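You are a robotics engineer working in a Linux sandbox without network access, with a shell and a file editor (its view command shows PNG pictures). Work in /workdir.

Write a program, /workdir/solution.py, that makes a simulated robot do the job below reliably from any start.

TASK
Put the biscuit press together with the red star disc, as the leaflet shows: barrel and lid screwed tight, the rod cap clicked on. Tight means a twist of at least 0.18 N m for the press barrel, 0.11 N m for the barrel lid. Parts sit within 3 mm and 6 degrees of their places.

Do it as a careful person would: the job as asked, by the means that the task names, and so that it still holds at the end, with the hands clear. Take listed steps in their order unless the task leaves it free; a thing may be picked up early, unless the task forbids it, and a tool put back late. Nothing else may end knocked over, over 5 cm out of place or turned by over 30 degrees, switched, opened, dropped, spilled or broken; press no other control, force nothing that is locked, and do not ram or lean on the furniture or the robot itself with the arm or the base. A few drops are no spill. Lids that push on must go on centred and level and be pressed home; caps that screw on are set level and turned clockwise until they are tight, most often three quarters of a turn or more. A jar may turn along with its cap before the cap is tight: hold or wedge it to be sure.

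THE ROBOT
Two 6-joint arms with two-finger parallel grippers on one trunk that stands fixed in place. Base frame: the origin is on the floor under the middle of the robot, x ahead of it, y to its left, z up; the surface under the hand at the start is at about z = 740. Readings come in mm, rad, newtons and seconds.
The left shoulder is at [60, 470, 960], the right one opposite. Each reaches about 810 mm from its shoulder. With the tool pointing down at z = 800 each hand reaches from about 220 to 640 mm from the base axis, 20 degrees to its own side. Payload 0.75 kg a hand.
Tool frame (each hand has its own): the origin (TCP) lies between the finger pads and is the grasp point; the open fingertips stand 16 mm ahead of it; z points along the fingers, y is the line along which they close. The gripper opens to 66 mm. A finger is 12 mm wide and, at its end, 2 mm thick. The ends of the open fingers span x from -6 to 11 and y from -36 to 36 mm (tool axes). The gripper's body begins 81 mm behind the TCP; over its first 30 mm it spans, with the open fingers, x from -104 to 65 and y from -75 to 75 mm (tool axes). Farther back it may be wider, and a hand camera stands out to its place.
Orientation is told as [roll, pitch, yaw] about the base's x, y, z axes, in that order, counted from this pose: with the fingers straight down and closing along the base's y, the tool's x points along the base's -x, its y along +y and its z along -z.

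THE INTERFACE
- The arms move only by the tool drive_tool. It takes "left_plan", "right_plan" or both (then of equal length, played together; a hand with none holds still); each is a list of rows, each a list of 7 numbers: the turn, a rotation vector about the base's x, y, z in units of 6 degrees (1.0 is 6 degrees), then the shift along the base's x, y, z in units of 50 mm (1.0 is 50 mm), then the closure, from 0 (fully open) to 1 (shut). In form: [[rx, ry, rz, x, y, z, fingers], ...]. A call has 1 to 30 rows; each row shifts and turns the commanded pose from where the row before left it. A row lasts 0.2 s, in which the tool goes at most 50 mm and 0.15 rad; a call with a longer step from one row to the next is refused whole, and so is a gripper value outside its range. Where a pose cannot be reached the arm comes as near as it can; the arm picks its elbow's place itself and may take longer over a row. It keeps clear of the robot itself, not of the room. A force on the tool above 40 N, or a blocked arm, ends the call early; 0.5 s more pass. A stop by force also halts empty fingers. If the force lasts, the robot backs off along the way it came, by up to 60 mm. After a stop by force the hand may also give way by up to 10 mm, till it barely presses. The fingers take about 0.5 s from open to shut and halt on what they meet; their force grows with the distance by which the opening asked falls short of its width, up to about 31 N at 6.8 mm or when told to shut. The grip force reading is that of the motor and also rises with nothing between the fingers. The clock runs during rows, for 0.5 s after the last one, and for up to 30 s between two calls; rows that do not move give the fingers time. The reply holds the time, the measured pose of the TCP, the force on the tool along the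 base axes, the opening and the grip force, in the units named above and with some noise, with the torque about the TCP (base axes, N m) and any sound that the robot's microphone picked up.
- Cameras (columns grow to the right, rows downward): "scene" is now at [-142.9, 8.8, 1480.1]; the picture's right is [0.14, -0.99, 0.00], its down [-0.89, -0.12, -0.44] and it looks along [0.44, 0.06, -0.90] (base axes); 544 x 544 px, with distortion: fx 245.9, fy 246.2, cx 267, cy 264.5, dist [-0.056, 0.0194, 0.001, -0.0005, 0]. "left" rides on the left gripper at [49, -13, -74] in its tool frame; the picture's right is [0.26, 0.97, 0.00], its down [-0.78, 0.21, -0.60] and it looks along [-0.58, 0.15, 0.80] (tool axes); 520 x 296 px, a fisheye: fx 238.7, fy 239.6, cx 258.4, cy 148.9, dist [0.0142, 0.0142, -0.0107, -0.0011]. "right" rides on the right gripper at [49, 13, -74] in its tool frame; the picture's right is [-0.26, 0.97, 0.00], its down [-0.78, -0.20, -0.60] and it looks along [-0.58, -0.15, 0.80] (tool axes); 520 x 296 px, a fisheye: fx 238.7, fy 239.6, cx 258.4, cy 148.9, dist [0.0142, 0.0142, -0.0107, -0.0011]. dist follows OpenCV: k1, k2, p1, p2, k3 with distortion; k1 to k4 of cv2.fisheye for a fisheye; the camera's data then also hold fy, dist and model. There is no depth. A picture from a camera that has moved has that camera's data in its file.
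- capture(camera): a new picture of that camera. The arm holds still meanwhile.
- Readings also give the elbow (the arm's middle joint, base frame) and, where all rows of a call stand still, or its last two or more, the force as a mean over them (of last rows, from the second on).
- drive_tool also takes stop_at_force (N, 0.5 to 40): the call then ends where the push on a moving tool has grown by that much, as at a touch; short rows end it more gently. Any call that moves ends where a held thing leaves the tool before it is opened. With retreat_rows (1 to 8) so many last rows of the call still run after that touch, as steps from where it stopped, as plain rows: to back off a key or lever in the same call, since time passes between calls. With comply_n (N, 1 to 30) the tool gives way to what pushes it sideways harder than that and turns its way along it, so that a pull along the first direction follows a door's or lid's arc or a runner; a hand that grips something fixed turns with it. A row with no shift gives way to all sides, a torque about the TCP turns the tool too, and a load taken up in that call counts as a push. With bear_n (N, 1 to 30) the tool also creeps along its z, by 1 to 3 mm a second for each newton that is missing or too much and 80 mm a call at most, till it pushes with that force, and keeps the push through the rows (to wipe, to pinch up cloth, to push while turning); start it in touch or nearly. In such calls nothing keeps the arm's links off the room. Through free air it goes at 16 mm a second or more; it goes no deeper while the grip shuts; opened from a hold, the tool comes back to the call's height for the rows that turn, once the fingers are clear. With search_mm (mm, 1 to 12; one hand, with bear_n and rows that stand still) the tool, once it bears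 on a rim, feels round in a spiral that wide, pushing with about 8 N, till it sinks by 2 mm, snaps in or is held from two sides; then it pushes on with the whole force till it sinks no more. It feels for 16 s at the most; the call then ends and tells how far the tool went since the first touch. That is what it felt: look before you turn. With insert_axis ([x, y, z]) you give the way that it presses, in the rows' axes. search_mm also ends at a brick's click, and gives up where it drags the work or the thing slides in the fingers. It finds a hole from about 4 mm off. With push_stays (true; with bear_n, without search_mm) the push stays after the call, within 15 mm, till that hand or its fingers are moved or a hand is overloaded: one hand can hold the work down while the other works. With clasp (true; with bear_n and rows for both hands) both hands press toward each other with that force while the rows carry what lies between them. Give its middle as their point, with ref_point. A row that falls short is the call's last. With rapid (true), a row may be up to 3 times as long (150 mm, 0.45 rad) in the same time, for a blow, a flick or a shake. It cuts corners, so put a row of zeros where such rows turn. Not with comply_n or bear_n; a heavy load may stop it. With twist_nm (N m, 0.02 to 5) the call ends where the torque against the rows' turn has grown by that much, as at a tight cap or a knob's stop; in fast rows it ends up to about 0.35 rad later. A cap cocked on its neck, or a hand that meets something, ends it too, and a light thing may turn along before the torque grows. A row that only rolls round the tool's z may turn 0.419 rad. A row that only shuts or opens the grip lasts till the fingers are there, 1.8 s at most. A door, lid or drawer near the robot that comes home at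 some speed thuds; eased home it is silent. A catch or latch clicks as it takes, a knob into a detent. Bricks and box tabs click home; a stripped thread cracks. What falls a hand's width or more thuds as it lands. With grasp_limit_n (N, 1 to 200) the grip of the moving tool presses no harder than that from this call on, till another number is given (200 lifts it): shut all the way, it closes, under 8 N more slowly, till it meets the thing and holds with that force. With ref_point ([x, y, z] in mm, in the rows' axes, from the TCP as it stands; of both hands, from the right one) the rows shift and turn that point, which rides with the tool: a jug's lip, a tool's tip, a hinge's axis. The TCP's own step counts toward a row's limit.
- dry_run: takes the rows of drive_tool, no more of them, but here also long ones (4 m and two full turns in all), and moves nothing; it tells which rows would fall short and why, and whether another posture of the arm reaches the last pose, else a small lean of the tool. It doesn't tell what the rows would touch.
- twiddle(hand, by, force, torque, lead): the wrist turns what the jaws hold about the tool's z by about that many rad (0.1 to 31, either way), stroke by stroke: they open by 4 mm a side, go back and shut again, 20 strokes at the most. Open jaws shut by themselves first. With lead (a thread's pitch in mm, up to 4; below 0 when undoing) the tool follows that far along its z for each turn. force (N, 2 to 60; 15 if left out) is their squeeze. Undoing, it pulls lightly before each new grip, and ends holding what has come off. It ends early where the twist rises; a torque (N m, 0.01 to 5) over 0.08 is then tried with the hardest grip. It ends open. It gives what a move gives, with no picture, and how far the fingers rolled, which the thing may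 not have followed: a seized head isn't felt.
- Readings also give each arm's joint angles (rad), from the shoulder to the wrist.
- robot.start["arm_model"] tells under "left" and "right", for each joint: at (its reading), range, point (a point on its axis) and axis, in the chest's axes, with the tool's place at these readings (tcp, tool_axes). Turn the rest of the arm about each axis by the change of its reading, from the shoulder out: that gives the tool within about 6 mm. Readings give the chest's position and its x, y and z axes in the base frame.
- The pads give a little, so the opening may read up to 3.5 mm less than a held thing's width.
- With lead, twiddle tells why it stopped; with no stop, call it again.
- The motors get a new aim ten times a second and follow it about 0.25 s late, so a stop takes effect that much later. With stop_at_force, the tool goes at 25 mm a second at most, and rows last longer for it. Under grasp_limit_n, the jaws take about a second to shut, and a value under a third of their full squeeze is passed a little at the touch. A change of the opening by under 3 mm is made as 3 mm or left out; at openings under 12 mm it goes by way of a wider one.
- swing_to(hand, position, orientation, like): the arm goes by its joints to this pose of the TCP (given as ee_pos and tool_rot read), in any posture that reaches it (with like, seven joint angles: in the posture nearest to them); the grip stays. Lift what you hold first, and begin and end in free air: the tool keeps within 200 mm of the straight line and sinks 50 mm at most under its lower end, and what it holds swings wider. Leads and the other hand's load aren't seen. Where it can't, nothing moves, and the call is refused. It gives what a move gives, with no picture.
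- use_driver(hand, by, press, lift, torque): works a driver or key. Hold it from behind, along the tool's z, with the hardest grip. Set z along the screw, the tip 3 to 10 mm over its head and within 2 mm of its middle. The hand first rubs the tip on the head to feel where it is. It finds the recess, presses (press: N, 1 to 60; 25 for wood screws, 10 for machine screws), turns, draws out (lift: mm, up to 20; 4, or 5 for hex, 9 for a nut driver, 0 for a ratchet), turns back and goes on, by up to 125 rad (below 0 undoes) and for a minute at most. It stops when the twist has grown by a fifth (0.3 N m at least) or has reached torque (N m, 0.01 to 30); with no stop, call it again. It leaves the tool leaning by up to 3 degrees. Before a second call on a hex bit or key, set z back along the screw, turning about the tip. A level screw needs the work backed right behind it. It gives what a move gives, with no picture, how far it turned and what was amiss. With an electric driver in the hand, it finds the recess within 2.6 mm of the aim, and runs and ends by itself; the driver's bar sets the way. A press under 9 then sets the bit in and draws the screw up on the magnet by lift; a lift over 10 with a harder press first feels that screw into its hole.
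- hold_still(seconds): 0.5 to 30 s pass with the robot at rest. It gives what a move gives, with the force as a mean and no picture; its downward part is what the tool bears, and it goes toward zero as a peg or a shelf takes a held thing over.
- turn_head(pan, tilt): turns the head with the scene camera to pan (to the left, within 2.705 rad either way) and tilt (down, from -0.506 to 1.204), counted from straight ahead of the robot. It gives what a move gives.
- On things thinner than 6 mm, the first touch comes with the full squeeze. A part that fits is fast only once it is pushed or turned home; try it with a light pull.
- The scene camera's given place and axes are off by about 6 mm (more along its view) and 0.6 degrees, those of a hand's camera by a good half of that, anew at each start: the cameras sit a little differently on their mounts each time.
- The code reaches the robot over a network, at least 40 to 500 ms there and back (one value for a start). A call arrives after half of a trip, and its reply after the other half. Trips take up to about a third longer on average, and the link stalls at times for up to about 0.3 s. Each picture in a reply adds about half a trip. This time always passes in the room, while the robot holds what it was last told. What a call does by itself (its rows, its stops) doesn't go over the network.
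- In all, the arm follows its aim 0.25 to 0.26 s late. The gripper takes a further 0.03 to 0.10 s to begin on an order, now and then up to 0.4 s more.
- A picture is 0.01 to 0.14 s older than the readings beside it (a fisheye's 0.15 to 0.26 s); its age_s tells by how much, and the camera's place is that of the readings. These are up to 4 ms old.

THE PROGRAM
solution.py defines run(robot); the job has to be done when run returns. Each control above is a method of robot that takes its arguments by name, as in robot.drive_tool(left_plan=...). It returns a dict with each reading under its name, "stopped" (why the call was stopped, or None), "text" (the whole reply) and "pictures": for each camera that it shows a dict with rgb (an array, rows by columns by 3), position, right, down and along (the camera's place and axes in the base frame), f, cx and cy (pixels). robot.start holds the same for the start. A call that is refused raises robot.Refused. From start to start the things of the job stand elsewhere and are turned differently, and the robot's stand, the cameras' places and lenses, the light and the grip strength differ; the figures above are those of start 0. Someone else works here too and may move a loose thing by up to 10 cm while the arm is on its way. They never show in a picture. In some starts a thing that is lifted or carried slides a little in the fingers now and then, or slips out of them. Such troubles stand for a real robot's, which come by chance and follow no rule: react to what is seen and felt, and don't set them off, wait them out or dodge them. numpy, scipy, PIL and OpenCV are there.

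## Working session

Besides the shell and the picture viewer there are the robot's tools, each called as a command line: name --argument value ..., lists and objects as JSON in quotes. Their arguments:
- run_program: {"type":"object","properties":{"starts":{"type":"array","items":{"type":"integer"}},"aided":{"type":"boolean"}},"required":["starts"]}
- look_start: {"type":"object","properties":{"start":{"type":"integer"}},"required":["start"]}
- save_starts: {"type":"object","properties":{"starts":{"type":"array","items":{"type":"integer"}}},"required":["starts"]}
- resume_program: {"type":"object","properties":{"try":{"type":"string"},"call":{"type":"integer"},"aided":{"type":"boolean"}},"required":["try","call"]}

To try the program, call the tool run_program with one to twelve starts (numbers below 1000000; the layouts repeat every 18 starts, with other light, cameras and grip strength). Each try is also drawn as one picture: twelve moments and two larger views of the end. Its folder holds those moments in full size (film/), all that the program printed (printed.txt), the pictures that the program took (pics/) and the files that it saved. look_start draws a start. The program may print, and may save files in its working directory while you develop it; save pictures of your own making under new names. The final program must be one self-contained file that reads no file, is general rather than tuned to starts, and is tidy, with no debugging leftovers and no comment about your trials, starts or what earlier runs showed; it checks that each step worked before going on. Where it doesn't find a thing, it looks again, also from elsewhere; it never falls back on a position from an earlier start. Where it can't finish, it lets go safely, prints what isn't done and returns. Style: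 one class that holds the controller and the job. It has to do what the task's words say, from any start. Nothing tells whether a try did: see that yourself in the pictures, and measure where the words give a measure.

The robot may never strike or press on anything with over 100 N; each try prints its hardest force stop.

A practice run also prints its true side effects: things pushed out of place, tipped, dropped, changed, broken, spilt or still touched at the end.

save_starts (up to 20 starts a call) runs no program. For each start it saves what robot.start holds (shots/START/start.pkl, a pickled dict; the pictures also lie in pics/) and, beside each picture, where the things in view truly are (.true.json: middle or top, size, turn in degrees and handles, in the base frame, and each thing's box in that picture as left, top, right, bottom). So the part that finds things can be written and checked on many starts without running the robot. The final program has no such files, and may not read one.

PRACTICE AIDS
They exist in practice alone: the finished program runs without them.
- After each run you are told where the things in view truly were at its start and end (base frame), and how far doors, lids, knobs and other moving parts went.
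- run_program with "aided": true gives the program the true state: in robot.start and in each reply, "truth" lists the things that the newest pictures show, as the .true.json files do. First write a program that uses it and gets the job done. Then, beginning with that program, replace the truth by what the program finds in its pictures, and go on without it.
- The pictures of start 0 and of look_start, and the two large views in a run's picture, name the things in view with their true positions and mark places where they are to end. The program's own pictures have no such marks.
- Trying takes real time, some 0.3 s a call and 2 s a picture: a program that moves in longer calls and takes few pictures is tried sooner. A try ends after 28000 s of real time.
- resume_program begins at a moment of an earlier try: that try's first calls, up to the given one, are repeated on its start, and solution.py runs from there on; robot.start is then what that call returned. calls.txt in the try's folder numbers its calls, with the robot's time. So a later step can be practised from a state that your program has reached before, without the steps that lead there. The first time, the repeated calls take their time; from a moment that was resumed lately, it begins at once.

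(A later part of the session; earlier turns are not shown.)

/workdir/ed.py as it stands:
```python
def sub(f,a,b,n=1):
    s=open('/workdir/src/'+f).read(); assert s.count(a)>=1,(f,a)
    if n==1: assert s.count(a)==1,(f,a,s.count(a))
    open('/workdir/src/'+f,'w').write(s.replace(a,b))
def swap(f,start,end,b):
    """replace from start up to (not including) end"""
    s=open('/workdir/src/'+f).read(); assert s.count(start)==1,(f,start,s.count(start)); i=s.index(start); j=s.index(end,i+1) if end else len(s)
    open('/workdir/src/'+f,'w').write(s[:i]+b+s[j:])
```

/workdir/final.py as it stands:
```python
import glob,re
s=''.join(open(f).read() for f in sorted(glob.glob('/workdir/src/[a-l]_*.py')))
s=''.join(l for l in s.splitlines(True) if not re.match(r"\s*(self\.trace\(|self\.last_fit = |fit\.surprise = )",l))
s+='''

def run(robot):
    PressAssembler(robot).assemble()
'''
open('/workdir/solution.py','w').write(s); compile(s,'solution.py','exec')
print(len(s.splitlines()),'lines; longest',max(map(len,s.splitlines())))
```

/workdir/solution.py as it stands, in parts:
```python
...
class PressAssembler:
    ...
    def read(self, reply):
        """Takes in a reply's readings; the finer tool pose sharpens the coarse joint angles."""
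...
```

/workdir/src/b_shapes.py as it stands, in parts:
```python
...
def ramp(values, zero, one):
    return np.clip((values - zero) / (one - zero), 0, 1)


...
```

View /workdir/runs/038_start126/film.png

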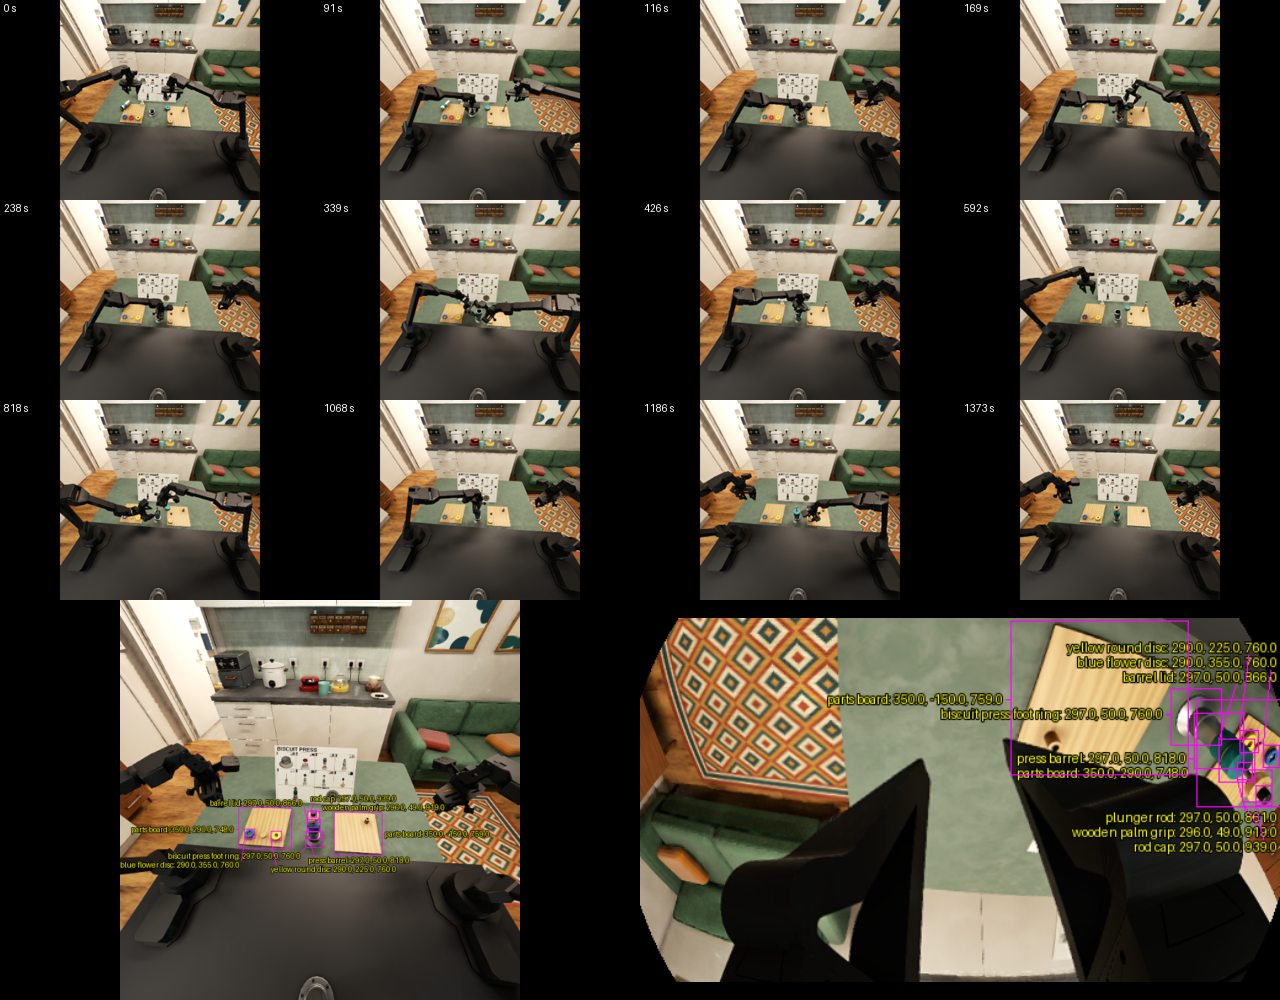

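```bash
cd /workdir && awk 'length>120 {print FILENAME": "FNR": "$0}' src/[a-l]_*.py | grep -v "self.trace" ; sed -n 1,395p src/b_shapes.py
```

```text
src/b_shapes.py: 241:             "grey": grey, "metal": np.maximum(grey, dark), "white": grey * ramp(g, -0.3, 0.0), "hole": ramp(g, 0.25, -0.4),
src/f_job.py: 313:         """Fetches a part and holds it over the press, seen from two sides by the other hand; None if it sits already."""


# The hand in its own frame. A finger's y counts from half the opening.
FINGER = np.array([(-1.3, 0, 16.5), (8.4, 0, 16.5), (-1.3, 2, 16.5), (8.4, 2, 16.5),
                   (-28, 7, -58), (27, 7, -58), (-28, 29, -58), (27, 33, -56),
                   (-25, 7, -74), (25, 7, -74), (-25, 28, -74), (25, 28, -74)], float)
FINGER_EDGES = np.array([[(8.14, 1.93, 17.5), (16.81, 19.76, -25)],
                         [(-1.17, 0.15, 15), (-21.67, 5.79, -42)]])
HAND_BOXES = np.array([[(-25, -76, -105), (25, 76, -72)], [(25, -24, -90), (66, 24, -68)],
                       [(-118, -24, -152), (-25, 24, -95)], [(-42, -42, -245), (42, 42, -105)]], float)
CAMERA_MOUNTS = {
    hand: pose(Rotation.from_matrix(np.array([[-0.2558 * s, 0.9667, 0.0], [-0.7758, -0.2052 * s, -0.5967],
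                                              [-0.5768, -0.1527 * s, 0.8025]]).T).as_matrix(),
               (48.56, 12.85 * s, -74.0))
    for hand, s in zip(HANDS, (-1, 1))}

# All parts are turned shapes: (radius, height, whether the corner shows as an edge), anticlockwise.
FOOT = [(0, 0, 0), (42, 0, 1), (42, 2.5, 1), (27.5, 16.5, 1), (27.5, 40, 1), (24.5, 40, 1), (24.5, 30, 0),
        (23.2, 30, 0), (23.2, 82.6, 1), (25.5, 82.6, 1), (25.5, 109.8, 1), (23.2, 109.8, 1)]
PROFILES = {name: np.array(corners, float) for name, corners in {
    "ring": [(19, 0, 0), (42, 0, 1), (42, 2.5, 1), (27.5, 16.5, 1), (27.5, 40, 1), (24.5, 40, 1),
             (24.5, 18.2, 1), (19, 15.7, 1)],
    "disc": [(0, 0, 0), (22.9, 0.5, 1), (22.7, 7.8, 1), (0, 8, 0)],
    "barrel": [(20.7, 0, 1), (23.2, 0, 1), (23.2, 54.6, 1), (25.5, 54.6, 1), (25.5, 81.8, 1),
               (23.2, 81.8, 1), (23.2, 100, 1), (20.7, 100, 1)],
    "piston": [(0, 0, 0), (20, 0, 1), (20, 13, 1), (11, 13, 1), (11, 38, 1), (7.7, 38, 1), (5, 35.4, 1),
               (5, 10, 0), (0, 10, 0)],
    "rod": [(0, 0, 0), (5, 0, 1), (5, 125.5, 1), (3.3, 125.5, 1), (3.3, 159, 1), (0, 159, 0)],
    "socket": [(5.5, 0, 0), (11, 0, 1), (11, 30, 1), (5.5, 30, 0)],
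    "racked rod": [(0, 0, 0), (11, 0, 1), (11, 30, 1), (5, 30, 0), (5, 125.5, 1), (3.3, 125.5, 1), (3.3, 159, 1),
                   (0, 159, 0)],
    "lid": [(24.5, 0, 1), (27.5, 0, 1), (27.5, 20, 1), (5.4, 20, 1), (5.4, 16, 0), (24.5, 16, 0)],
    "grip": [(3.6, 0, 1), (19, 0, 1), (23, 4, 1), (23, 20, 1), (19, 24, 1), (3.6, 24, 1)],
    "cap": [(3.6, 0, 0), (10, 0, 1), (10, 15, 1), (9, 16, 1), (0, 16, 0), (0, 10, 0), (3.6, 10, 0)],
    "open press": FOOT + [(23.2, 128, 1), (20.7, 128, 1), (20.7, 28, 0), (0, 28, 0)],
    "closed press": FOOT + [(23.2, 116, 0), (27.5, 116, 1), (27.5, 136, 1), (5.4, 136, 1), (5.4, 28, 0), (0, 28, 0)],
    "plunger": [(0, 0, 0), (5, 0, 1), (5, 126, 0), (19, 126, 1), (23, 130, 1), (23, 146, 1), (19, 150, 1),
                (3.3, 150, 1), (3.3, 159, 1), (0, 159, 0)],
}.items()}
PROFILES["blue disc"] = PROFILES["yellow disc"] = PROFILES["disc"]
RADIUS = {name: profile[:, 0].max() for name, profile in PROFILES.items()}
HEIGHT = {name: profile[:, 1].max() for name, profile in PROFILES.items()}


def box_corners(box):
    return np.array([(x, y, z) for x in box[:, 0] for y in box[:, 1] for z in box[:, 2]])


def hand_pieces(width):
    """The corners of the convex pieces of a hand, the two fingers first."""
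    finger = FINGER + (0, width / 2, 0)
    return [finger, finger * (1, -1, 1)] + [box_corners(box) for box in HAND_BOXES]


def outline(profile, eye, pitch):
    """Points, tangents and outward normals along a part's rims and contours, `pitch` rad apart as seen from eye."""
    corners = profile[:, :2]
    sides = np.roll(corners, -1, axis=0) - corners
    facing = unit(sides[:, ::-1] * (1, -1))
    rows = []
    for i, (r, z, shows) in enumerate(profile):
        if shows:
            spacing = pitch * max(np.linalg.norm(eye - z * UP), 40)
            around = np.linspace(0, 2 * np.pi, max(12, int(2 * np.pi * r / spacing)), endpoint=False)
            normal = unit(facing[i] + facing[i - 1])
            rows += [(a, r, z, 0, 0, 1, *normal) for a in around]
        if sides[i, 1] > 1 and r > 0:
            cosine = (r - facing[i, 1] / facing[i, 0] * (eye[2] - z)) / (np.hypot(*eye[:2]) + 1e-6)
            if abs(cosine) < 1:
                count = max(1, int(angle(eye - z * UP, eye - (z + sides[i, 1]) * UP) / pitch))
                along = corners[i] + sides[i] * ((np.arange(count) + 0.5) / count)[:, None]
                for a in np.arctan2(eye[1], eye[0]) + np.arccos(cosine) * np.array([-1, 1]):
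                    rows += [(a, *point, *unit(sides[i]), 0, *facing[i]) for point in along]
    a, r, z, dr, dz, da, nr, nz = np.array(rows).T[..., None]
    out, side = np.hstack([np.cos(a), np.sin(a), 0 * a]), np.hstack([-np.sin(a), np.cos(a), 0 * a])
    return r * out + z * UP, dr * out + dz * UP + da * side, nr * out + nz * UP


def behind_part(profile, points, eye):
    """Which points (in the part's frame) the part hides from eye."""
    ray = (eye - points)[:, None]
    corners = profile[:, :2]
    sides = np.roll(corners, -1, axis=0) - corners
    climb = np.where(np.abs(ray[..., 2]) < 1e-3, 1e-3, ray[..., 2])
    first, rate = (corners[:, 1] - points[:, 2:]) / climb, sides[:, 1] / climb
    start = points[:, None, :2] + first[..., None] * ray[..., :2]
    step = rate[..., None] * ray[..., :2]
    a = (step**2).sum(-1) - sides[:, 0]**2 + 1e-12
    b = (start * step).sum(-1) - corners[:, 0] * sides[:, 0]
    square = b * b - a * ((start**2).sum(-1) - corners[:, 0]**2)
    along = (np.sqrt(np.abs(square)) * np.array([-1, 1])[:, None, None] - b) / a
    distance = first + along * rate
    return ((square > 0) & (along > 0) & (along < 1) & (distance > 0) & (distance < 1)).any((0, 2))


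def behind_piece(corners, points, eye, margin):
    """Which points a convex piece, grown by margin, hides from eye."""
    planes = ConvexHull(corners).equations
    height = points @ planes[:, :3].T + planes[:, 3] - margin
    rate = (eye - points) @ planes[:, :3].T + 1e-12
    enter = np.where(rate < 0, -height / rate, 0).max(1, initial=0)
    return enter < np.where(rate > 0, -height / rate, 1).min(1, initial=1)


def project(picture, points):
    """Pixels of points given in the camera's frame."""
    x, y, z = np.moveaxis(points, -1, 0)
    k = picture.dist
    if picture.model == "fisheye":
        r = np.hypot(x, y) + 1e-9
        off = np.minimum(np.arctan2(r, z), 1.4)
        scale = off * np.polyval([*k[::-1], 1], off * off) / r
        u, v = x * scale, y * scale
    else:
        x, y = x / z, y / z
        r2 = x * x + y * y
        scale = np.polyval([k[4], k[1], k[0], 1], r2)
        u = x * scale + 2 * k[2] * x * y + k[3] * (r2 + 2 * x * x)
        v = y * scale + k[2] * (r2 + 2 * y * y) + 2 * k[3] * x * y
    return np.stack([u * picture.f + picture.cx, v * picture.fy + picture.cy], -1)


def sample(image, pixels, border=cv2.BORDER_REPLICATE):
    pixels = pixels.astype(np.float32)
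    return cv2.remap(image, pixels[..., 0], pixels[..., 1], cv2.INTER_CUBIC, borderMode=border)


def in_picture(picture, pixels):
    size = np.array(picture.rgb.shape[1::-1])
    inside = ((pixels > 3) & (pixels < size - 4)).all(-1)
    return inside & (np.linalg.norm(pixels - (picture.cx, picture.cy), axis=-1) < 255)


def find_edges(image):
    """A smoothed copy of an image, its thinned edges, and coarse and fine edge maps for 12 directions."""
    smooth = cv2.GaussianBlur(image.astype(np.float32), (0, 0), 0.7)
    toned = 20 * np.sqrt(smooth + 8)
    dx, dy = cv2.Sobel(toned, -1, 1, 0) / 8, cv2.Sobel(toned, -1, 0, 1) / 8
    xx, xy, yy = (dx * dx).sum(2), (dx * dy).sum(2), (dy * dy).sum(2)
    way = 0.5 * np.arctan2(2 * xy, xx - yy)
    power = 0.5 * (xx + yy + np.hypot(xx - yy, 2 * xy))
    rows, columns = np.indices(power.shape, dtype=np.float32)
    edges = power / (power + 49)
    for side in (-1, 1):
        edges *= power >= cv2.remap(power, columns + side * np.cos(way), rows + side * np.sin(way), 1)
    layers = [edges * np.exp(-(np.sin(way - k * np.pi / 12) / 0.28)**2 / 2) for k in range(12)]
    maps = [np.array([np.minimum(cv2.GaussianBlur(layer, (0, 0), width) * 2.5 * width, 1) for layer in layers])
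            for width in (2.2, 1.0)]
    return {"smooth": smooth, "edges": edges, "maps": maps}


def develop(shot):
    """A picture with its given pose and its edges."""
    axes = Rotation.from_matrix(np.array([shot["right"], shot["down"], shot["along"]]).T)
    return Record(**shot, **find_edges(shot["rgb"]), given=pose(axes.as_matrix(), shot["position"]),
                  red=None, filtered=False, classes=None)


def red_only(picture):
    """The picture as seen through a filter that leaves only the edges of red things."""
    if picture.red is None:
        redness = np.maximum(picture.rgb @ np.array([[0.7], [-1.4], [0.7]]) + 60, 50)
        picture.red = Record(**{**vars(picture), **find_edges(np.repeat(redness, 3, axis=2)), "filtered": True})
    return picture.red


def edge_candidates(picture, pixels, normals, reach):
    """Offsets and weights of the colour steps found along each normal."""
    steps = np.arange(-reach - 1, reach + 1.01, 0.25)
    line = pixels[:, None] + normals[:, None] * steps[:, None]
    across = normals[:, None, ::-1] * (1, -1)
    colours = sum(sample(picture.smooth, line + side * across) for side in (-1, 0, 1)) / 3
    slope = np.linalg.norm(colours[:, 4:] - colours[:, :-4], axis=2)
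    before, here, after = slope[:, :-2], slope[:, 1:-1], slope[:, 2:]
    peak = (here > before) & (here >= after)
    offsets = steps[3:-3] + 0.125 * peak * (before - after) / np.minimum(before + after - 2 * here, -1e-6)
    return offsets, peak * here**2 / (here**2 + 12**2)


def skin(profile, spacing=7.0):
    """Points all over a part's surface."""
    corners = profile[:, :2]
    rings = np.vstack([np.linspace(a, b, int(np.linalg.norm(b - a) / spacing) + 1, endpoint=False)
                       for a, b in zip(corners, np.roll(corners, -1, axis=0))])
    return np.array([(r * np.cos(a), r * np.sin(a), z) for r, z in rings
                     for a in np.linspace(0, 2 * np.pi, int(2 * np.pi * r / spacing) + 1, endpoint=False)])


def circle(radius, height):
    around = np.arange(12) * np.pi / 6
    return np.stack([radius * np.cos(around), radius * np.sin(around), 0 * around + height], -1)


def drum(radius, low, high):
    return np.vstack([circle(radius, low), circle(radius, high)])


def grasp_pose(hold, spin, lean):
    """Tool poses in a part's frame for a way of holding it."""
    spin, lean = np.broadcast_arrays(spin, lean)
    rotation = turn(spin[..., None] * UP) @ TOOL_DOWN @ turn(lean[..., None] * (0, 1, 0))
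    return pose(rotation, hold.height * UP) @ shift(*-hold.point)


def spread_at(pivot, spread):
    """The covariance of a small move that is given by its six spreads in a frame `pivot`."""
    return adjoint(pivot) @ np.diag(np.square(spread)) @ adjoint(pivot).T


def slack(sideways, along, tilt, height=0.0):
    """The covariance of a part's move: across and along its axis, and by degrees about a point on that axis."""
    return spread_at(shift(z=height), [sideways, sideways, along, tilt * DEG, tilt * DEG, 1e-3])


def free_play(name):
    return slack(1.5, 1.5, 2, HEIGHT.get(name, 0) / 2)


def ramp(values, zero, one):
    return np.clip((values - zero) / (one - zero), 0, 1)


def table_colour(picture):
    """The colour of the table, which is the greenest large thing in the work area."""
    pixels = project(picture, carry(inverse(picture.given), GROUND[30:250:3, 70:-70:3].reshape(-1, 3)))
    colours = sample(picture.smooth, pixels[in_picture(picture, pixels)][None])[0]
    colours = colours[colours[:, 1] > 0.4 * np.percentile(colours[:, 1], 80)]
    order = np.argsort(colours[:, 1] / (colours[:, 0] + 1))
    return np.median(colours[order[int(0.7 * len(order)):int(0.9 * len(order))]], 0)


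def colour_classes(picture, table):
    """How much each pixel looks like each colour, judged against the table's."""
    r, g, b = np.moveaxis(np.log((picture.smooth + 4) / (table + 4)), -1, 0)
    warm, cold = r - g, b - g
    grey = ramp(warm, 0.02, 0.07) * ramp(warm, 0.45, 0.28) * ramp(cold, -0.01, 0.05)
    yellow = ramp(cold + 0.8 * np.abs(warm), -0.06, -0.14) * ramp(g, -0.3, 0.0)
    dark = ramp(g, -0.8, -1.3)
    return {"table": ramp(np.hypot(warm, cold), 0.11, 0.06) * (1 - dark),
            "wood": ramp(warm, 0.03, 0.09) * ramp(cold, 0.0, -0.05) * (1 - dark),
            "grey": grey, "metal": np.maximum(grey, dark), "white": grey * ramp(g, -0.3, 0.0), "hole": ramp(g, 0.25, -0.4),
            "black": np.maximum(grey * ramp(g, 0.0, -0.15), dark), "yellow": yellow,
            "red": ramp(warm, 0.45, 0.7) * ramp(cold, -0.35, -0.15),
            "teal": ramp(warm, -0.15, -0.3) * ramp(cold, 0.45, 0.3),
            "blue": ramp(cold, 0.3, 0.5) * ramp(warm, 0.0, -0.1),
            "brown": ramp(warm, 0.25, 0.38) * ramp(cold, -0.12, -0.25) * ramp(g, 0.15, -0.1)}


def cover(picture, pieces):
    """The mask of the pixels that convex pieces cover; their corners are given in the camera's frame."""
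    mask = np.zeros(picture.rgb.shape[:2], np.uint8)
    for corners in pieces:
        points = np.linspace(corners[:, None], corners[None], 5).reshape(-1, 3)
        pixels = project(picture, points[points[:, 2] > 1]).round().astype(np.int32)
        if len(pixels):
            cv2.fillConvexPoly(mask, cv2.convexHull(pixels), 1)
    return mask


def part_pieces(name, seen):
    corners = PROFILES[name][:, :2]
    return [carry(seen, np.vstack([circle(*a), circle(*b)])) for a, b in zip(corners, corners[1:]) if b[1] > a[1]]


def shades(picture, top, radii):
    """The brightness round circles on a face whose pose is given in the camera's frame."""
    return sample(picture.smooth.mean(2), project(picture, carry(top, np.array([circle(r, 0) for r in radii]))))


def grown(mask, pixels):
    return cv2.dilate(mask, np.ones((2 * pixels + 1,) * 2, np.uint8))


def blur(plan, radius):
    return cv2.GaussianBlur(plan.astype(np.float32), (0, 0), radius / CELL)


def spacing_from(point):
    """How far each cell of the ground is from a point, seen from above."""
    return np.linalg.norm((GROUND - point)[..., :2], axis=-1)


def stencil(reach, yaw):
    """The coordinates, along and across a heading, of the cells round a middle one."""
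    steps = np.arange(-reach, reach + 1, CELL)
    return np.moveaxis(np.stack(np.meshgrid(steps, steps, indexing="ij"), -1) @ turn(yaw * UP)[:2, :2], -1, 0)


def zone_mean(plan, *zones):
    """For each cell of a plan, the weighted sum of its means over the zones (weight, stencil) round that cell."""
    return cv2.filter2D(plan, -1, sum(weight * zone / zone.sum() for weight, zone in zones),
                        borderType=cv2.BORDER_CONSTANT)


def resting_axes(tilts):
    """Directions that a part's axis may have, for tilts from the vertical in degrees."""
    return [np.array([np.sin(tilt) * np.cos(a), np.sin(tilt) * np.sin(a), np.cos(tilt)])
            for tilt in np.array(tilts) * DEG
            for a in np.linspace(0, 2 * np.pi, 1 + int(13 * np.sin(tilt)), endpoint=False)]


def resting_poses(name, spot):
    """The ways in which a part can be put down at a spot."""
    tilts = {"barrel": (0, 90), "lid": (0, 90), "piston": (0, 110), "cap": (0, 102), "rod": (90,)}.get(name, (0,))
    poses = [pose(align(UP, axis), spot) @ shift(z=-HEIGHT[name] / 2) for axis in resting_axes(tilts)]
    return [shift(z=spot[2] - carry(part, SKINS[name])[:, 2].min()) @ part for part in poses]


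CELL = 2.0
GROUND = np.stack(np.broadcast_arrays(np.arange(200, 780, CELL)[:, None], np.arange(-590, 590, CELL), TABLE_Z), -1)
LEAFLET = np.array([(0, -210, 0), (0, 210, 0), (96.5, 210, 265), (96.5, -210, 265)])
SKINS = {name: skin(profile) for name, profile in PROFILES.items()}
SKINS["leaflet"] = np.vstack([np.linspace(np.linspace(*LEAFLET[:2], 43), np.linspace(*LEAFLET[:1:-1], 43), 29)
                              .reshape(-1, 3) + (depth, 0, 0) for depth in (-2, 30, 70)])

# How each part is spotted: the colour of a patch on it, the share of the patch that shows it, the patch's
# radius and extent, and the tilts to try.
MARKS = {name: Record(colour=colour, share=share, radius=radius, low=low, high=high, tilts=tilts)
         for name, (colour, share, radius, low, high, tilts) in {
             "disc": ("red", 0.55, 22, 0, 8, (0,)),
             "blue disc": ("blue", 0.55, 22, 0, 8, (0,)),
             "yellow disc": ("yellow", 0.55, 22, 0, 8, (0,)),
             "barrel": ("teal", 0.28, 19, 60, 77, (90, 0, 180)),
             "lid": ("teal", 0.55, 26, 0, 20, (0, 18, 180, 90)),
             "ring": ("metal", 0.5, 30, 0, 36, (0,)),
             "piston": ("white", 0.55, 16, 2, 22, (0, 22, 108, 180)),
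             "racked rod": ("brown", 0.55, 10, 0, 28, (0,)),
             "grip": ("wood", 0.55, 21, 2, 24, (0, 26, 90)),
             "cap": ("black", 0.45, 9, 1, 15, (0, 28, 90)),
             "rod": ("metal", 0.55, 4, 20, 120, (0,)),
             "open press": ("teal", 0.28, 19, 88, 105, (0,)),
             "closed press": ("teal", 0.55, 24, 116, 136, (0,)),
         }.items()}
AT_THE_START = list(MARKS)[:10]

SPINS = np.arange(0, 360, 15) * DEG
FLAT_LEANS = (-12, 0, -24, 12)
STEEP_LEANS = (0, -12, 12, -24, 24, -36, 36, -48, 48, -60, 60)
SIDE_LEANS = (-90, 90, -75, 75, -105, 105)
BACK_LEANS = (-120, 120, -132, 132, -138, 138, -144, 144)


def way_to_hold(radius, height, point, standoff, leans):
    """The pads meet a radius at a height on the part's axis, at a point of the tool; the best lean is first."""
    return Record(radius=radius, height=height, point=np.array(point, float), standoff=standoff, leans=leans)


# The holds with which a part can be put in its place.
HOLDS = {
    "ring": [way_to_hold(27.5, 32, (3, 0, 6), 24, STEEP_LEANS)],
    "disc": [way_to_hold(23, 5.2, (3.5, 0, 14.5), 12, (0, -8, 8))],
    "barrel": [way_to_hold(25.5, 64, (3, 0, 7), 40, (60, 50, -60, 72, -50, -72, 85, -85, -36, -24, -12, 0))],
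    "piston": [way_to_hold(11, 31, (3, 0, 9), 22, FLAT_LEANS + SIDE_LEANS)],
    "rod": [way_to_hold(3.3, 140, (3, 0, 6), 32, (12, 6, 0, 18, 24, -6, 32, -12, 40)),
            way_to_hold(3.3, 143, (3.5, 0, 14.5), 25, (-60, 60) + SIDE_LEANS[:4])],
    "lid": [way_to_hold(27.5, 14, (2, 0, 9), 20, FLAT_LEANS), way_to_hold(27.5, 10, (3, 0, 9), 34, SIDE_LEANS)],
    "grip": [way_to_hold(23, 14, (3, 0, 9), 24, FLAT_LEANS), way_to_hold(23, 12, (3, 0, 9), 30, SIDE_LEANS)],
    "cap": [way_to_hold(10, 10, (3, 0, 11), 18, FLAT_LEANS), way_to_hold(10, 8, (3.5, 0, 12), 18, SIDE_LEANS)],
    "open press": [way_to_hold(25.5, 96, (3, 0, 7), 40, (-48, -60, 48, 60, -36, 36))],
    "closed press": [way_to_hold(27.5, 126, (3, 0, 7), 40, (-48, -60, 48, 60, -36, 36))],
}
SCREWING_HOLDS = {"barrel": way_to_hold(23.2, 88, (1.5, 0, 15), 24, (0,)),
                  "lid": way_to_hold(27.5, 10, (1.5, 0, 15), 22, (0,))}
OVER_THE_CAP = way_to_hold(10, 23, (3.5, 0, 16.5), 10, (0,))
OVER_THE_DISC = way_to_hold(5, 49, (3.5, 0, 16.5), 14, (0,))

# The holds with which a part can at least be moved.
SPARE_HOLDS = {name: [way_to_hold(hold.radius, hold.height, hold.point, hold.standoff,
                                  STEEP_LEANS + SIDE_LEANS + BACK_LEANS) for hold in holds]
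               for name, holds in HOLDS.items()}
SPARE_HOLDS["barrel"] += [way_to_hold(23.2, height, (3, 0, 7), 40, SIDE_LEANS) for height in (42, 28, 16, 90)]
SPARE_HOLDS["piston"].append(way_to_hold(20, 6.5, (3, 0, 9), 30, SIDE_LEANS + BACK_LEANS))
SPARE_HOLDS["rod"] = [way_to_hold(5, height, (3.5, 0, 14.5), 20, SIDE_LEANS + (-60, 60, -120, 120, -50, 50, -130, 130))
                      for height in (80, 110, 50, 20)] + SPARE_HOLDS["rod"]

# Heights of each part's underside over the ring's foot: where it comes onto the press, the lowest that the
# hand takes it, and the range in which it sits; then the degrees by which it may lean there, and its play.
SEATS = {name: Record(entry=entry, end=end, low=low, high=high, lean=lean * DEG, play=play)
         for name, (entry, end, low, high, lean, play) in {
             "disc": (40, 37, 12, 34, 12, slack(0.4, 0.3, 0.6, 4)),
             "barrel": (40, 35, 25, 38, 8, slack(0.25, 0.3, 0.4, 6)),
             "piston": (128, 106, 25, 120, 9, slack(0.3, 0.8, 0.9, 6)),
             "rod": (150, 41, 37, 45, 5, slack(0.12, 0.4, 0.9, -7)),
             "lid": (200, 124, 113, 127.5, 8, slack(0.25, 0.3, 0.5, 6)),
             "grip": (200, 167, 163, 171.5, 8, slack(0.2, 0.4, 0.6, 12)),
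             "cap": (200, 191, 187, 198, 8, slack(0.25, 0.4, 0.6, 8)),
         }.items()}
END_OVER_END = {name: pose(TOOL_DOWN, HEIGHT[name] * UP) for name in ("barrel", "cap", "rod")}  # ends that look alike
STANDING = slack(1.5, 0.07, 0.1)
BEARINGS = np.array([85, 40, 125]) * DEG  # from ahead toward its own side: where a hand watches from
SEARCH = [np.zeros(2)] * 2 + [np.sqrt(k) * np.array([np.cos(2.4 * k), np.sin(2.4 * k)]) for k in range(1, 8)]
SURVEY = ((300, 230, -6), (340, 230, 14), (300, 70, 0), (370, 340, 12), (380, 80, 20), (300, 340, -10),
          (270, 140, -18), (430, 220, 28), (330, 470, 0), (450, 430, 24), (480, 130, 30))
```

```bash
cd /workdir && python3 - <<'EOF'
exec(open('/workdir/ed.py').read())
sub('b_shapes.py','''            "grey": grey, "metal": np.maximum(grey, dark), "white": grey * ramp(g, -0.3, 0.0), "hole": ramp(g, 0.25, -0.4),
            "black": np.maximum(grey * ramp(g, 0.0, -0.15), dark), "yellow": yellow,''','''            "grey": grey, "metal": np.maximum(grey, dark), "white": grey * ramp(g, -0.3, 0.0), "yellow": yellow,
            "black": np.maximum(grey * ramp(g, 0.0, -0.15), dark), "hole": ramp(g, 0.25, -0.4),''')
sub('f_job.py','''"""Fetches a part and holds it over the press, seen from two sides by the other hand; None if it sits already."""''','''"""Fetches a part and holds it over the press, seen from two sides; None if it sits there already."""''')
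EOF
cp src/*.py old/src_039/; python3 final.py; cp solution.py old/final_039.py
```

```text
2083 lines; longest 120
```

run_program --starts '[132,133,134,135,136,137,138,139,140,141,142,143]'

```text
start 132: the program ran to its end; ended at 1552 s after 586 calls; force stops 0; side effects: none; picture: runs/039_start132/film.png
truly, at the start (base frame, mm): biscuit press foot ring middle [370.0, -43.0, 760.0], turned -34.0 degrees; red star disc middle [340.0, 190.0, 760.0], turned -90.0 degrees; piston middle [439.0, 254.0, 767.0], turned -166.0 degrees; plunger rod middle [469.0, -305.0, 827.0], turned -86.0 degrees; wooden palm grip middle [319.0, -304.0, 760.0], turned 102.0 degrees; press barrel middle [584.0, 149.0, 765.0], turned -168.0 degrees; barrel lid middle [490.0, 24.0, 750.0], turned -124.0 degrees; rod cap middle [411.0, -351.0, 756.0], turned 148.0 degrees; yellow round disc middle [340.0, 125.0, 760.0], turned -90.0 degrees; parts board middle [400.0, 190.0, 748.0], turned -90.0 degrees; blue flower disc middle [340.0, 255.0, 760.0], turned -90.0 degrees; parts board middle [410.0, -254.0, 759.0], turned -86.0 degrees; leaflet middle [654.0, -123.0, 873.0], turned -90.0 degrees
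truly, at the end (base frame, mm): biscuit press foot ring middle [293.0, -14.0, 760.0], turned -106.0 degrees; plunger rod middle [292.0, -14.0, 861.0], turned 4.0 degrees; wooden palm grip middle [292.0, -15.0, 919.0], turned 74.0 degrees; press barrel middle [293.0, -14.0, 818.0], turned -76.0 degrees; barrel lid middle [293.0, -14.0, 866.0], turned -50.0 degrees; rod cap middle [292.0, -15.0, 939.0], turned -137.0 degrees; blue flower disc middle [340.0, 255.0, 760.0], turned -90.0 degrees; parts board middle [410.0, -254.0, 759.0], turned -86.0 degrees; parts board middle [400.0, 190.0, 748.0], turned -90.0 degrees; yellow round disc middle [340.0, 125.0, 760.0], turned -90.0 degrees

start 133: the program ran to its end; ended at 1453 s after 671 calls; force stops 0; side effects: none; picture: runs/039_start133/film.png
truly, at the start (base frame, mm): biscuit press foot ring middle [365.0, 43.0, 760.0], turned -15.0 degrees; red star disc middle [290.0, 240.0, 760.0], turned -90.0 degrees; piston middle [355.0, 195.0, 767.0], turned -123.0 degrees; plunger rod middle [405.0, -255.0, 827.0], turned -90.0 degrees; wooden palm grip middle [408.0, -315.0, 757.0], turned 128.0 degrees; press barrel middle [496.0, 234.0, 765.0], turned 0.0 degrees; barrel lid middle [452.0, -94.0, 755.0], turned -99.0 degrees; rod cap middle [350.0, -298.0, 756.0], turned -13.0 degrees; yellow round disc middle [290.0, 175.0, 760.0], turned -90.0 degrees; parts board middle [350.0, 240.0, 748.0], turned -90.0 degrees; blue flower disc middle [290.0, 305.0, 760.0], turned -90.0 degrees; leaflet middle [610.0, 20.0, 873.0], turned -90.0 degrees; parts board middle [350.0, -200.0, 759.0], turned -90.0 degrees
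truly, at the end (base frame, mm): biscuit press foot ring middle [313.0, -33.0, 760.0], turned 140.0 degrees; plunger rod middle [313.0, -33.0, 861.0], turned 126.0 degrees; wooden palm grip middle [313.0, -33.0, 919.0], turned 121.0 degrees; press barrel middle [313.0, -33.0, 818.0], turned -35.0 degrees; barrel lid middle [313.0, -33.0, 866.0], turned 21.0 degrees; rod cap middle [313.0, -33.0, 939.0], turned 63.0 degrees; blue flower disc middle [290.0, 305.0, 760.0], turned -90.0 degrees; parts board middle [350.0, 240.0, 748.0], turned -90.0 degrees; yellow round disc middle [290.0, 175.0, 760.0], turned -90.0 degrees; parts board middle [350.0, -200.0, 759.0], turned -90.0 degrees

start 134: the program ran to its end; ended at 1515 s after 651 calls; force stops 0; side effects: none; picture: runs/039_start134/film.png
truly, at the start (base frame, mm): biscuit press foot ring middle [345.0, 47.0, 760.0], turned -9.0 degrees; red star disc middle [299.0, 245.0, 760.0], turned -87.0 degrees; piston middle [394.0, 224.0, 767.0], turned 64.0 degrees; plunger rod middle [418.0, -262.0, 827.0], turned -91.0 degrees; wooden palm grip middle [431.0, -311.0, 760.0], turned 84.0 degrees; press barrel middle [443.0, 346.0, 773.0], turned -136.0 degrees; barrel lid middle [453.0, 24.0, 750.0], turned -157.0 degrees; rod cap middle [379.0, -81.0, 750.0], turned 15.0 degrees; yellow round disc middle [303.0, 180.0, 760.0], turned -87.0 degrees; parts board middle [364.0, -206.0, 759.0], turned -91.0 degrees; parts board middle [359.0, 248.0, 748.0], turned -87.0 degrees; blue flower disc middle [295.0, 309.0, 760.0], turned -87.0 degrees; leaflet middle [611.0, 8.0, 873.0], turned -91.0 degrees
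truly, at the end (base frame, mm): biscuit press foot ring middle [296.0, -22.0, 760.0], turned 171.0 degrees; plunger rod middle [296.0, -21.0, 861.0], turned 112.0 degrees; wooden palm grip middle [296.0, -22.0, 919.0], turned 11.0 degrees; press barrel middle [296.0, -22.0, 818.0], turned 91.0 degrees; barrel lid middle [296.0, -22.0, 866.0], turned -69.0 degrees; rod cap middle [296.0, -22.0, 939.0], turned 36.0 degrees; blue flower disc middle [295.0, 309.0, 760.0], turned -87.0 degrees; parts board middle [359.0, 248.0, 748.0], turned -87.0 degrees; yellow round disc middle [303.0, 180.0, 760.0], turned -87.0 degrees; parts board middle [364.0, -206.0, 759.0], turned -91.0 degrees

start 135: the program ran to its end; ended at 1492 s after 644 calls; force stops 0; side effects: none; picture: runs/039_start135/film.png
truly, at the start (base frame, mm): biscuit press foot ring middle [335.0, 8.0, 760.0], turned 156.0 degrees; red star disc middle [290.0, 190.0, 760.0], turned -90.0 degrees; piston middle [471.0, 156.0, 764.0], turned 150.0 degrees; plunger rod middle [415.0, -306.0, 827.0], turned -92.0 degrees; wooden palm grip middle [340.0, -179.0, 760.0], turned -145.0 degrees; press barrel middle [368.0, 221.0, 773.0], turned -174.0 degrees; barrel lid middle [444.0, -184.0, 758.0], turned -156.0 degrees; rod cap middle [266.0, -342.0, 756.0], turned -2.0 degrees; parts board middle [361.0, -250.0, 759.0], turned -92.0 degrees; yellow round disc middle [290.0, 125.0, 760.0], turned -90.0 degrees; parts board middle [350.0, 190.0, 748.0], turned -90.0 degrees; blue flower disc middle [290.0, 255.0, 760.0], turned -90.0 degrees; leaflet middle [602.0, 71.0, 873.0], turned -90.0 degrees
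truly, at the end (base frame, mm): biscuit press foot ring middle [308.0, 24.0, 760.0], turned 19.0 degrees; wooden palm grip middle [308.0, 24.0, 919.0], turned -87.0 degrees; press barrel middle [308.0, 24.0, 818.0], turned 126.0 degrees; barrel lid middle [308.0, 24.0, 866.0], turned 175.0 degrees; rod cap middle [308.0, 24.0, 939.0], turned -77.0 degrees; blue flower disc middle [290.0, 255.0, 760.0], turned -90.0 degrees; parts board middle [361.0, -250.0, 759.0], turned -92.0 degrees; parts board middle [350.0, 190.0, 748.0], turned -90.0 degrees; yellow round disc middle [290.0, 125.0, 760.0], turned -90.0 degrees

start 136: the program ran to its end; ended at 1172 s after 541 calls; force stops 0; side effects: none; picture: runs/039_start136/film.png
truly, at the start (base frame, mm): biscuit press foot ring middle [514.0, 40.0, 760.0], turned -178.0 degrees; red star disc middle [398.0, 251.0, 760.0], turned -85.0 degrees; piston middle [576.0, 298.0, 764.0], turned 121.0 degrees; plunger rod middle [505.0, -255.0, 827.0], turned -90.0 degrees; wooden palm grip middle [570.0, -230.0, 757.0], turned 92.0 degrees; press barrel middle [557.0, 177.0, 774.0], turned 157.0 degrees; barrel lid middle [552.0, -132.0, 758.0], turned 100.0 degrees; rod cap middle [480.0, -194.0, 756.0], turned -164.0 degrees; yellow round disc middle [404.0, 187.0, 760.0], turned -85.0 degrees; parts board middle [450.0, -200.0, 759.0], turned -90.0 degrees; blue flower disc middle [393.0, 316.0, 760.0], turned -85.0 degrees; parts board middle [458.0, 256.0, 748.0], turned -85.0 degrees
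truly, at the end (base frame, mm): biscuit press foot ring middle [290.0, -34.0, 760.0], turned 14.0 degrees; plunger rod middle [290.0, -34.0, 861.0], turned 168.0 degrees; wooden palm grip middle [290.0, -34.0, 919.0], turned 151.0 degrees; press barrel middle [290.0, -34.0, 818.0], turned 92.0 degrees; barrel lid middle [290.0, -34.0, 866.0], turned -128.0 degrees; rod cap middle [290.0, -34.0, 939.0], turned -135.0 degrees; blue flower disc middle [393.0, 316.0, 760.0], turned -85.0 degrees; yellow round disc middle [404.0, 187.0, 760.0], turned -85.0 degrees; parts board middle [458.0, 256.0, 748.0], turned -85.0 degrees; parts board middle [450.0, -200.0, 759.0], turned -90.0 degrees

start 137: the program ran to its end; ended at 1243 s after 595 calls; force stops 0; side effects: none; picture: runs/039_start137/film.png
truly, at the start (base frame, mm): biscuit press foot ring middle [380.0, 38.0, 760.0], turned 47.0 degrees; red star disc middle [290.0, 240.0, 760.0], turned -90.0 degrees; piston middle [395.0, 195.0, 767.0], turned -90.0 degrees; plunger rod middle [409.0, -259.0, 827.0], turned -94.0 degrees; wooden palm grip middle [309.0, -265.0, 760.0], turned -49.0 degrees; press barrel middle [432.0, 327.0, 774.0], turned -175.0 degrees; barrel lid middle [423.0, -115.0, 758.0], turned 69.0 degrees; rod cap middle [265.0, -203.0, 756.0], turned 44.0 degrees; yellow round disc middle [290.0, 175.0, 760.0], turned -90.0 degrees; parts board middle [350.0, 240.0, 748.0], turned -90.0 degrees; blue flower disc middle [290.0, 305.0, 760.0], turned -90.0 degrees; parts board middle [357.0, -200.0, 759.0], turned -94.0 degrees; leaflet middle [606.0, -51.0, 873.0], turned -86.0 degrees
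truly, at the end (base frame, mm): biscuit press foot ring middle [309.0, 12.0, 760.0], turned -129.0 degrees; plunger rod middle [309.0, 11.0, 861.0], turned 90.0 degrees; wooden palm grip middle [309.0, 11.0, 919.0], turned -85.0 degrees; press barrel middle [309.0, 12.0, 818.0], turned 103.0 degrees; barrel lid middle [309.0, 12.0, 866.0], turned -49.0 degrees; rod cap middle [309.0, 11.0, 939.0], turned -16.0 degrees; blue flower disc middle [290.0, 305.0, 760.0], turned -90.0 degrees; parts board middle [350.0, 240.0, 748.0], turned -90.0 degrees; yellow round disc middle [290.0, 175.0, 760.0], turned -90.0 degrees; parts board middle [357.0, -200.0, 759.0], turned -94.0 degrees

start 138: the program ran to its end; ended at 1475 s after 619 calls; force stops 0; side effects: none; picture: runs/039_start138/film.png
truly, at the start (base frame, mm): biscuit press foot ring middle [319.0, 87.0, 760.0], turned 72.0 degrees; red star disc middle [299.0, 293.0, 760.0], turned -87.0 degrees; piston middle [462.0, 384.0, 767.0], turned 87.0 degrees; plunger rod middle [400.0, -210.0, 827.0], turned -89.0 degrees; wooden palm grip middle [359.0, -243.0, 760.0], turned 179.0 degrees; press barrel middle [386.0, 281.0, 773.0], turned 4.0 degrees; barrel lid middle [434.0, -80.0, 758.0], turned -62.0 degrees; rod cap middle [321.0, -154.0, 756.0], turned -174.0 degrees; parts board middle [344.0, -156.0, 759.0], turned -89.0 degrees; parts board middle [359.0, 296.0, 748.0], turned -87.0 degrees; leaflet middle [592.0, 44.0, 873.0], turned -90.0 degrees; yellow round disc middle [303.0, 228.0, 760.0], turned -87.0 degrees; blue flower disc middle [295.0, 358.0, 760.0], turned -87.0 degrees
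truly, at the end (base frame, mm): biscuit press foot ring middle [309.0, 37.0, 760.0], turned -115.0 degrees; plunger rod middle [309.0, 37.0, 861.0], turned 149.0 degrees; wooden palm grip middle [309.0, 37.0, 919.0], turned -6.0 degrees; press barrel middle [309.0, 37.0, 818.0], turned 102.0 degrees; barrel lid middle [309.0, 37.0, 866.0], turned 134.0 degrees; rod cap middle [309.0, 37.0, 939.0], turned -158.0 degrees; blue flower disc middle [295.0, 358.0, 760.0], turned -87.0 degrees; yellow round disc middle [303.0, 228.0, 760.0], turned -87.0 degrees; parts board middle [359.0, 296.0, 748.0], turned -87.0 degrees; parts board middle [344.0, -156.0, 759.0], turned -89.0 degrees

start 139: the program ran to its end; ended at 2725 s after 1041 calls; force stops 0; side effects: none; picture: runs/039_start139/film.png
truly, at the start (base frame, mm): biscuit press foot ring middle [397.0, -24.0, 760.0], turned 106.0 degrees; red star disc middle [340.0, 240.0, 760.0], turned -90.0 degrees; piston middle [519.0, 297.0, 765.0], turned -81.0 degrees; plunger rod middle [455.0, -255.0, 827.0], turned -90.0 degrees; wooden palm grip middle [390.0, -280.0, 760.0], turned -83.0 degrees; press barrel middle [426.0, 346.0, 772.0], turned 45.0 degrees; barrel lid middle [460.0, -189.0, 758.0], turned 66.0 degrees; rod cap middle [277.0, -278.0, 750.0], turned 80.0 degrees; parts board middle [400.0, -200.0, 759.0], turned -90.0 degrees; yellow round disc middle [340.0, 175.0, 760.0], turned -90.0 degrees; leaflet middle [661.0, -11.0, 873.0], turned -86.0 degrees; parts board middle [400.0, 240.0, 748.0], turned -90.0 degrees; blue flower disc middle [340.0, 305.0, 760.0], turned -90.0 degrees
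truly, at the end (base frame, mm): biscuit press foot ring middle [307.0, 25.0, 760.0], turned 153.0 degrees; plunger rod middle [307.0, 25.0, 861.0], turned 119.0 degrees; wooden palm grip middle [307.0, 25.0, 919.0], turned -18.0 degrees; press barrel middle [307.0, 25.0, 818.0], turned 142.0 degrees; barrel lid middle [307.0, 25.0, 866.0], turned -35.0 degrees; rod cap middle [426.0, -355.0, 750.0], turned -105.0 degrees; blue flower disc middle [340.0, 305.0, 760.0], turned -90.0 degrees; yellow round disc middle [340.0, 175.0, 760.0], turned -90.0 degrees; parts board middle [400.0, 240.0, 748.0], turned -90.0 degrees; parts board middle [400.0, -200.0, 759.0], turned -90.0 degrees
Stopped because the cap is the wrong way round. Not done: click on the cap.

start 140: the program ran to its end; ended at 1342 s after 557 calls; force stops 0; side effects: none; picture: runs/039_start140/film.png
truly, at the start (base frame, mm): biscuit press foot ring middle [371.0, 60.0, 760.0], turned 166.0 degrees; red star disc middle [330.0, 255.0, 760.0], turned -83.0 degrees; piston middle [428.0, 244.0, 767.0], turned 110.0 degrees; plunger rod middle [455.0, -255.0, 827.0], turned -90.0 degrees; wooden palm grip middle [373.0, -86.0, 757.0], turned -21.0 degrees; press barrel middle [462.0, 344.0, 773.0], turned -158.0 degrees; barrel lid middle [482.0, -175.0, 758.0], turned 101.0 degrees; rod cap middle [418.0, -299.0, 756.0], turned -77.0 degrees; yellow round disc middle [338.0, 190.0, 760.0], turned -83.0 degrees; parts board middle [390.0, 262.0, 748.0], turned -83.0 degrees; blue flower disc middle [322.0, 319.0, 760.0], turned -83.0 degrees; parts board middle [400.0, -200.0, 759.0], turned -90.0 degrees; leaflet middle [653.0, 51.0, 873.0], turned -87.0 degrees
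truly, at the end (base frame, mm): biscuit press foot ring middle [298.0, -15.0, 760.0], turned 34.0 degrees; plunger rod middle [298.0, -15.0, 861.0], turned 103.0 degrees; wooden palm grip middle [298.0, -15.0, 919.0], turned -53.0 degrees; press barrel middle [298.0, -15.0, 818.0], turned 64.0 degrees; barrel lid middle [298.0, -15.0, 866.0], turned -32.0 degrees; rod cap middle [298.0, -15.0, 939.0], turned -16.0 degrees; blue flower disc middle [322.0, 319.0, 760.0], turned -83.0 degrees; yellow round disc middle [338.0, 190.0, 760.0], turned -83.0 degrees; parts board middle [390.0, 262.0, 748.0], turned -83.0 degrees; parts board middle [400.0, -200.0, 759.0], turned -90.0 degrees

start 141: the program ran to its end; ended at 1316 s after 559 calls; force stops 0; side effects: none; picture: runs/039_start141/film.png
truly, at the start (base frame, mm): biscuit press foot ring middle [400.0, 8.0, 760.0], turned -15.0 degrees; red star disc middle [343.0, 195.0, 760.0], turned -91.0 degrees; piston middle [491.0, 310.0, 764.0], turned -25.0 degrees; plunger rod middle [455.0, -305.0, 827.0], turned -90.0 degrees; wooden palm grip middle [323.0, -180.0, 760.0], turned 61.0 degrees; press barrel middle [502.0, 203.0, 773.0], turned -114.0 degrees; barrel lid middle [496.0, -121.0, 754.0], turned -15.0 degrees; rod cap middle [412.0, -339.0, 756.0], turned -68.0 degrees; yellow round disc middle [341.0, 130.0, 760.0], turned -91.0 degrees; blue flower disc middle [344.0, 260.0, 760.0], turned -91.0 degrees; parts board middle [403.0, 193.0, 748.0], turned -91.0 degrees; parts board middle [400.0, -250.0, 759.0], turned -90.0 degrees; leaflet middle [660.0, -30.0, 873.0], turned -90.0 degrees
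truly, at the end (base frame, mm): biscuit press foot ring middle [287.0, -26.0, 760.0], turned 160.0 degrees; plunger rod middle [287.0, -26.0, 861.0], turned 112.0 degrees; wooden palm grip middle [287.0, -26.0, 919.0], turned -9.0 degrees; press barrel middle [287.0, -26.0, 818.0], turned 70.0 degrees; barrel lid middle [287.0, -26.0, 866.0], turned 86.0 degrees; rod cap middle [287.0, -26.0, 939.0], turned 98.0 degrees; blue flower disc middle [344.0, 259.0, 760.0], turned -91.0 degrees; parts board middle [400.0, -250.0, 759.0], turned -90.0 degrees; parts board middle [403.0, 193.0, 748.0], turned -91.0 degrees; yellow round disc middle [341.0, 130.0, 760.0], turned -91.0 degrees

start 142: the program ran to its end; ended at 1423 s after 565 calls; force stops 0; side effects: none; picture: runs/039_start142/film.png
truly, at the start (base frame, mm): biscuit press foot ring middle [381.0, 53.0, 760.0], turned 129.0 degrees; red star disc middle [290.0, 240.0, 760.0], turned -90.0 degrees; piston middle [360.0, 263.0, 767.0], turned -62.0 degrees; plunger rod middle [410.0, -253.0, 827.0], turned -91.0 degrees; wooden palm grip middle [287.0, -113.0, 760.0], turned -48.0 degrees; press barrel middle [465.0, 202.0, 770.0], turned -75.0 degrees; barrel lid middle [458.0, -72.0, 754.0], turned 112.0 degrees; rod cap middle [431.0, -206.0, 756.0], turned -175.0 degrees; yellow round disc middle [290.0, 175.0, 760.0], turned -90.0 degrees; parts board middle [350.0, 240.0, 748.0], turned -90.0 degrees; blue flower disc middle [290.0, 305.0, 760.0], turned -90.0 degrees; parts board middle [356.0, -196.0, 759.0], turned -91.0 degrees; leaflet middle [610.0, 20.0, 873.0], turned -90.0 degrees
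truly, at the end (base frame, mm): biscuit press foot ring middle [291.0, -16.0, 760.0], turned -62.0 degrees; plunger rod middle [291.0, -16.0, 861.0], turned 77.0 degrees; wooden palm grip middle [291.0, -16.0, 919.0], turned -107.0 degrees; press barrel middle [291.0, -16.0, 818.0], turned 76.0 degrees; barrel lid middle [291.0, -16.0, 866.0], turned -149.0 degrees; rod cap middle [291.0, -16.0, 939.0], turned -144.0 degrees; blue flower disc middle [290.0, 305.0, 760.0], turned -90.0 degrees; parts board middle [350.0, 240.0, 748.0], turned -90.0 degrees; yellow round disc middle [290.0, 175.0, 760.0], turned -90.0 degrees; parts board middle [356.0, -196.0, 759.0], turned -91.0 degrees

start 143: the program ran to its end; ended at 1448 s after 638 calls; force stops 0; side effects: none; picture: runs/039_start143/film.png
truly, at the start (base frame, mm): biscuit press foot ring middle [373.0, 42.0, 760.0], turned 136.0 degrees; red star disc middle [340.0, 240.0, 760.0], turned -90.0 degrees; piston middle [522.0, 324.0, 764.0], turned 107.0 degrees; plunger rod middle [466.0, -248.0, 827.0], turned -83.0 degrees; wooden palm grip middle [340.0, -132.0, 760.0], turned -47.0 degrees; press barrel middle [424.0, 199.0, 773.0], turned 25.0 degrees; barrel lid middle [482.0, -148.0, 758.0], turned -144.0 degrees; rod cap middle [413.0, -238.0, 756.0], turned -146.0 degrees; yellow round disc middle [340.0, 175.0, 760.0], turned -90.0 degrees; parts board middle [405.0, -200.0, 759.0], turned -83.0 degrees; parts board middle [400.0, 240.0, 748.0], turned -90.0 degrees; blue flower disc middle [340.0, 305.0, 760.0], turned -90.0 degrees; leaflet middle [661.0, -14.0, 873.0], turned -96.0 degrees
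truly, at the end (base frame, mm): biscuit press foot ring middle [308.0, 29.0, 760.0], turned -50.0 degrees; plunger rod middle [308.0, 29.0, 861.0], turned -43.0 degrees; wooden palm grip middle [309.0, 30.0, 919.0], turned -129.0 degrees; press barrel middle [308.0, 29.0, 818.0], turned 153.0 degrees; barrel lid middle [308.0, 29.0, 866.0], turned -40.0 degrees; rod cap middle [309.0, 29.0, 939.0], turned -131.0 degrees; blue flower disc middle [340.0, 305.0, 760.0], turned -90.0 degrees; yellow round disc middle [340.0, 175.0, 760.0], turned -90.0 degrees; parts board middle [400.0, 240.0, 748.0], turned -90.0 degrees; parts board middle [405.0, -200.0, 759.0], turned -83.0 degrees
```

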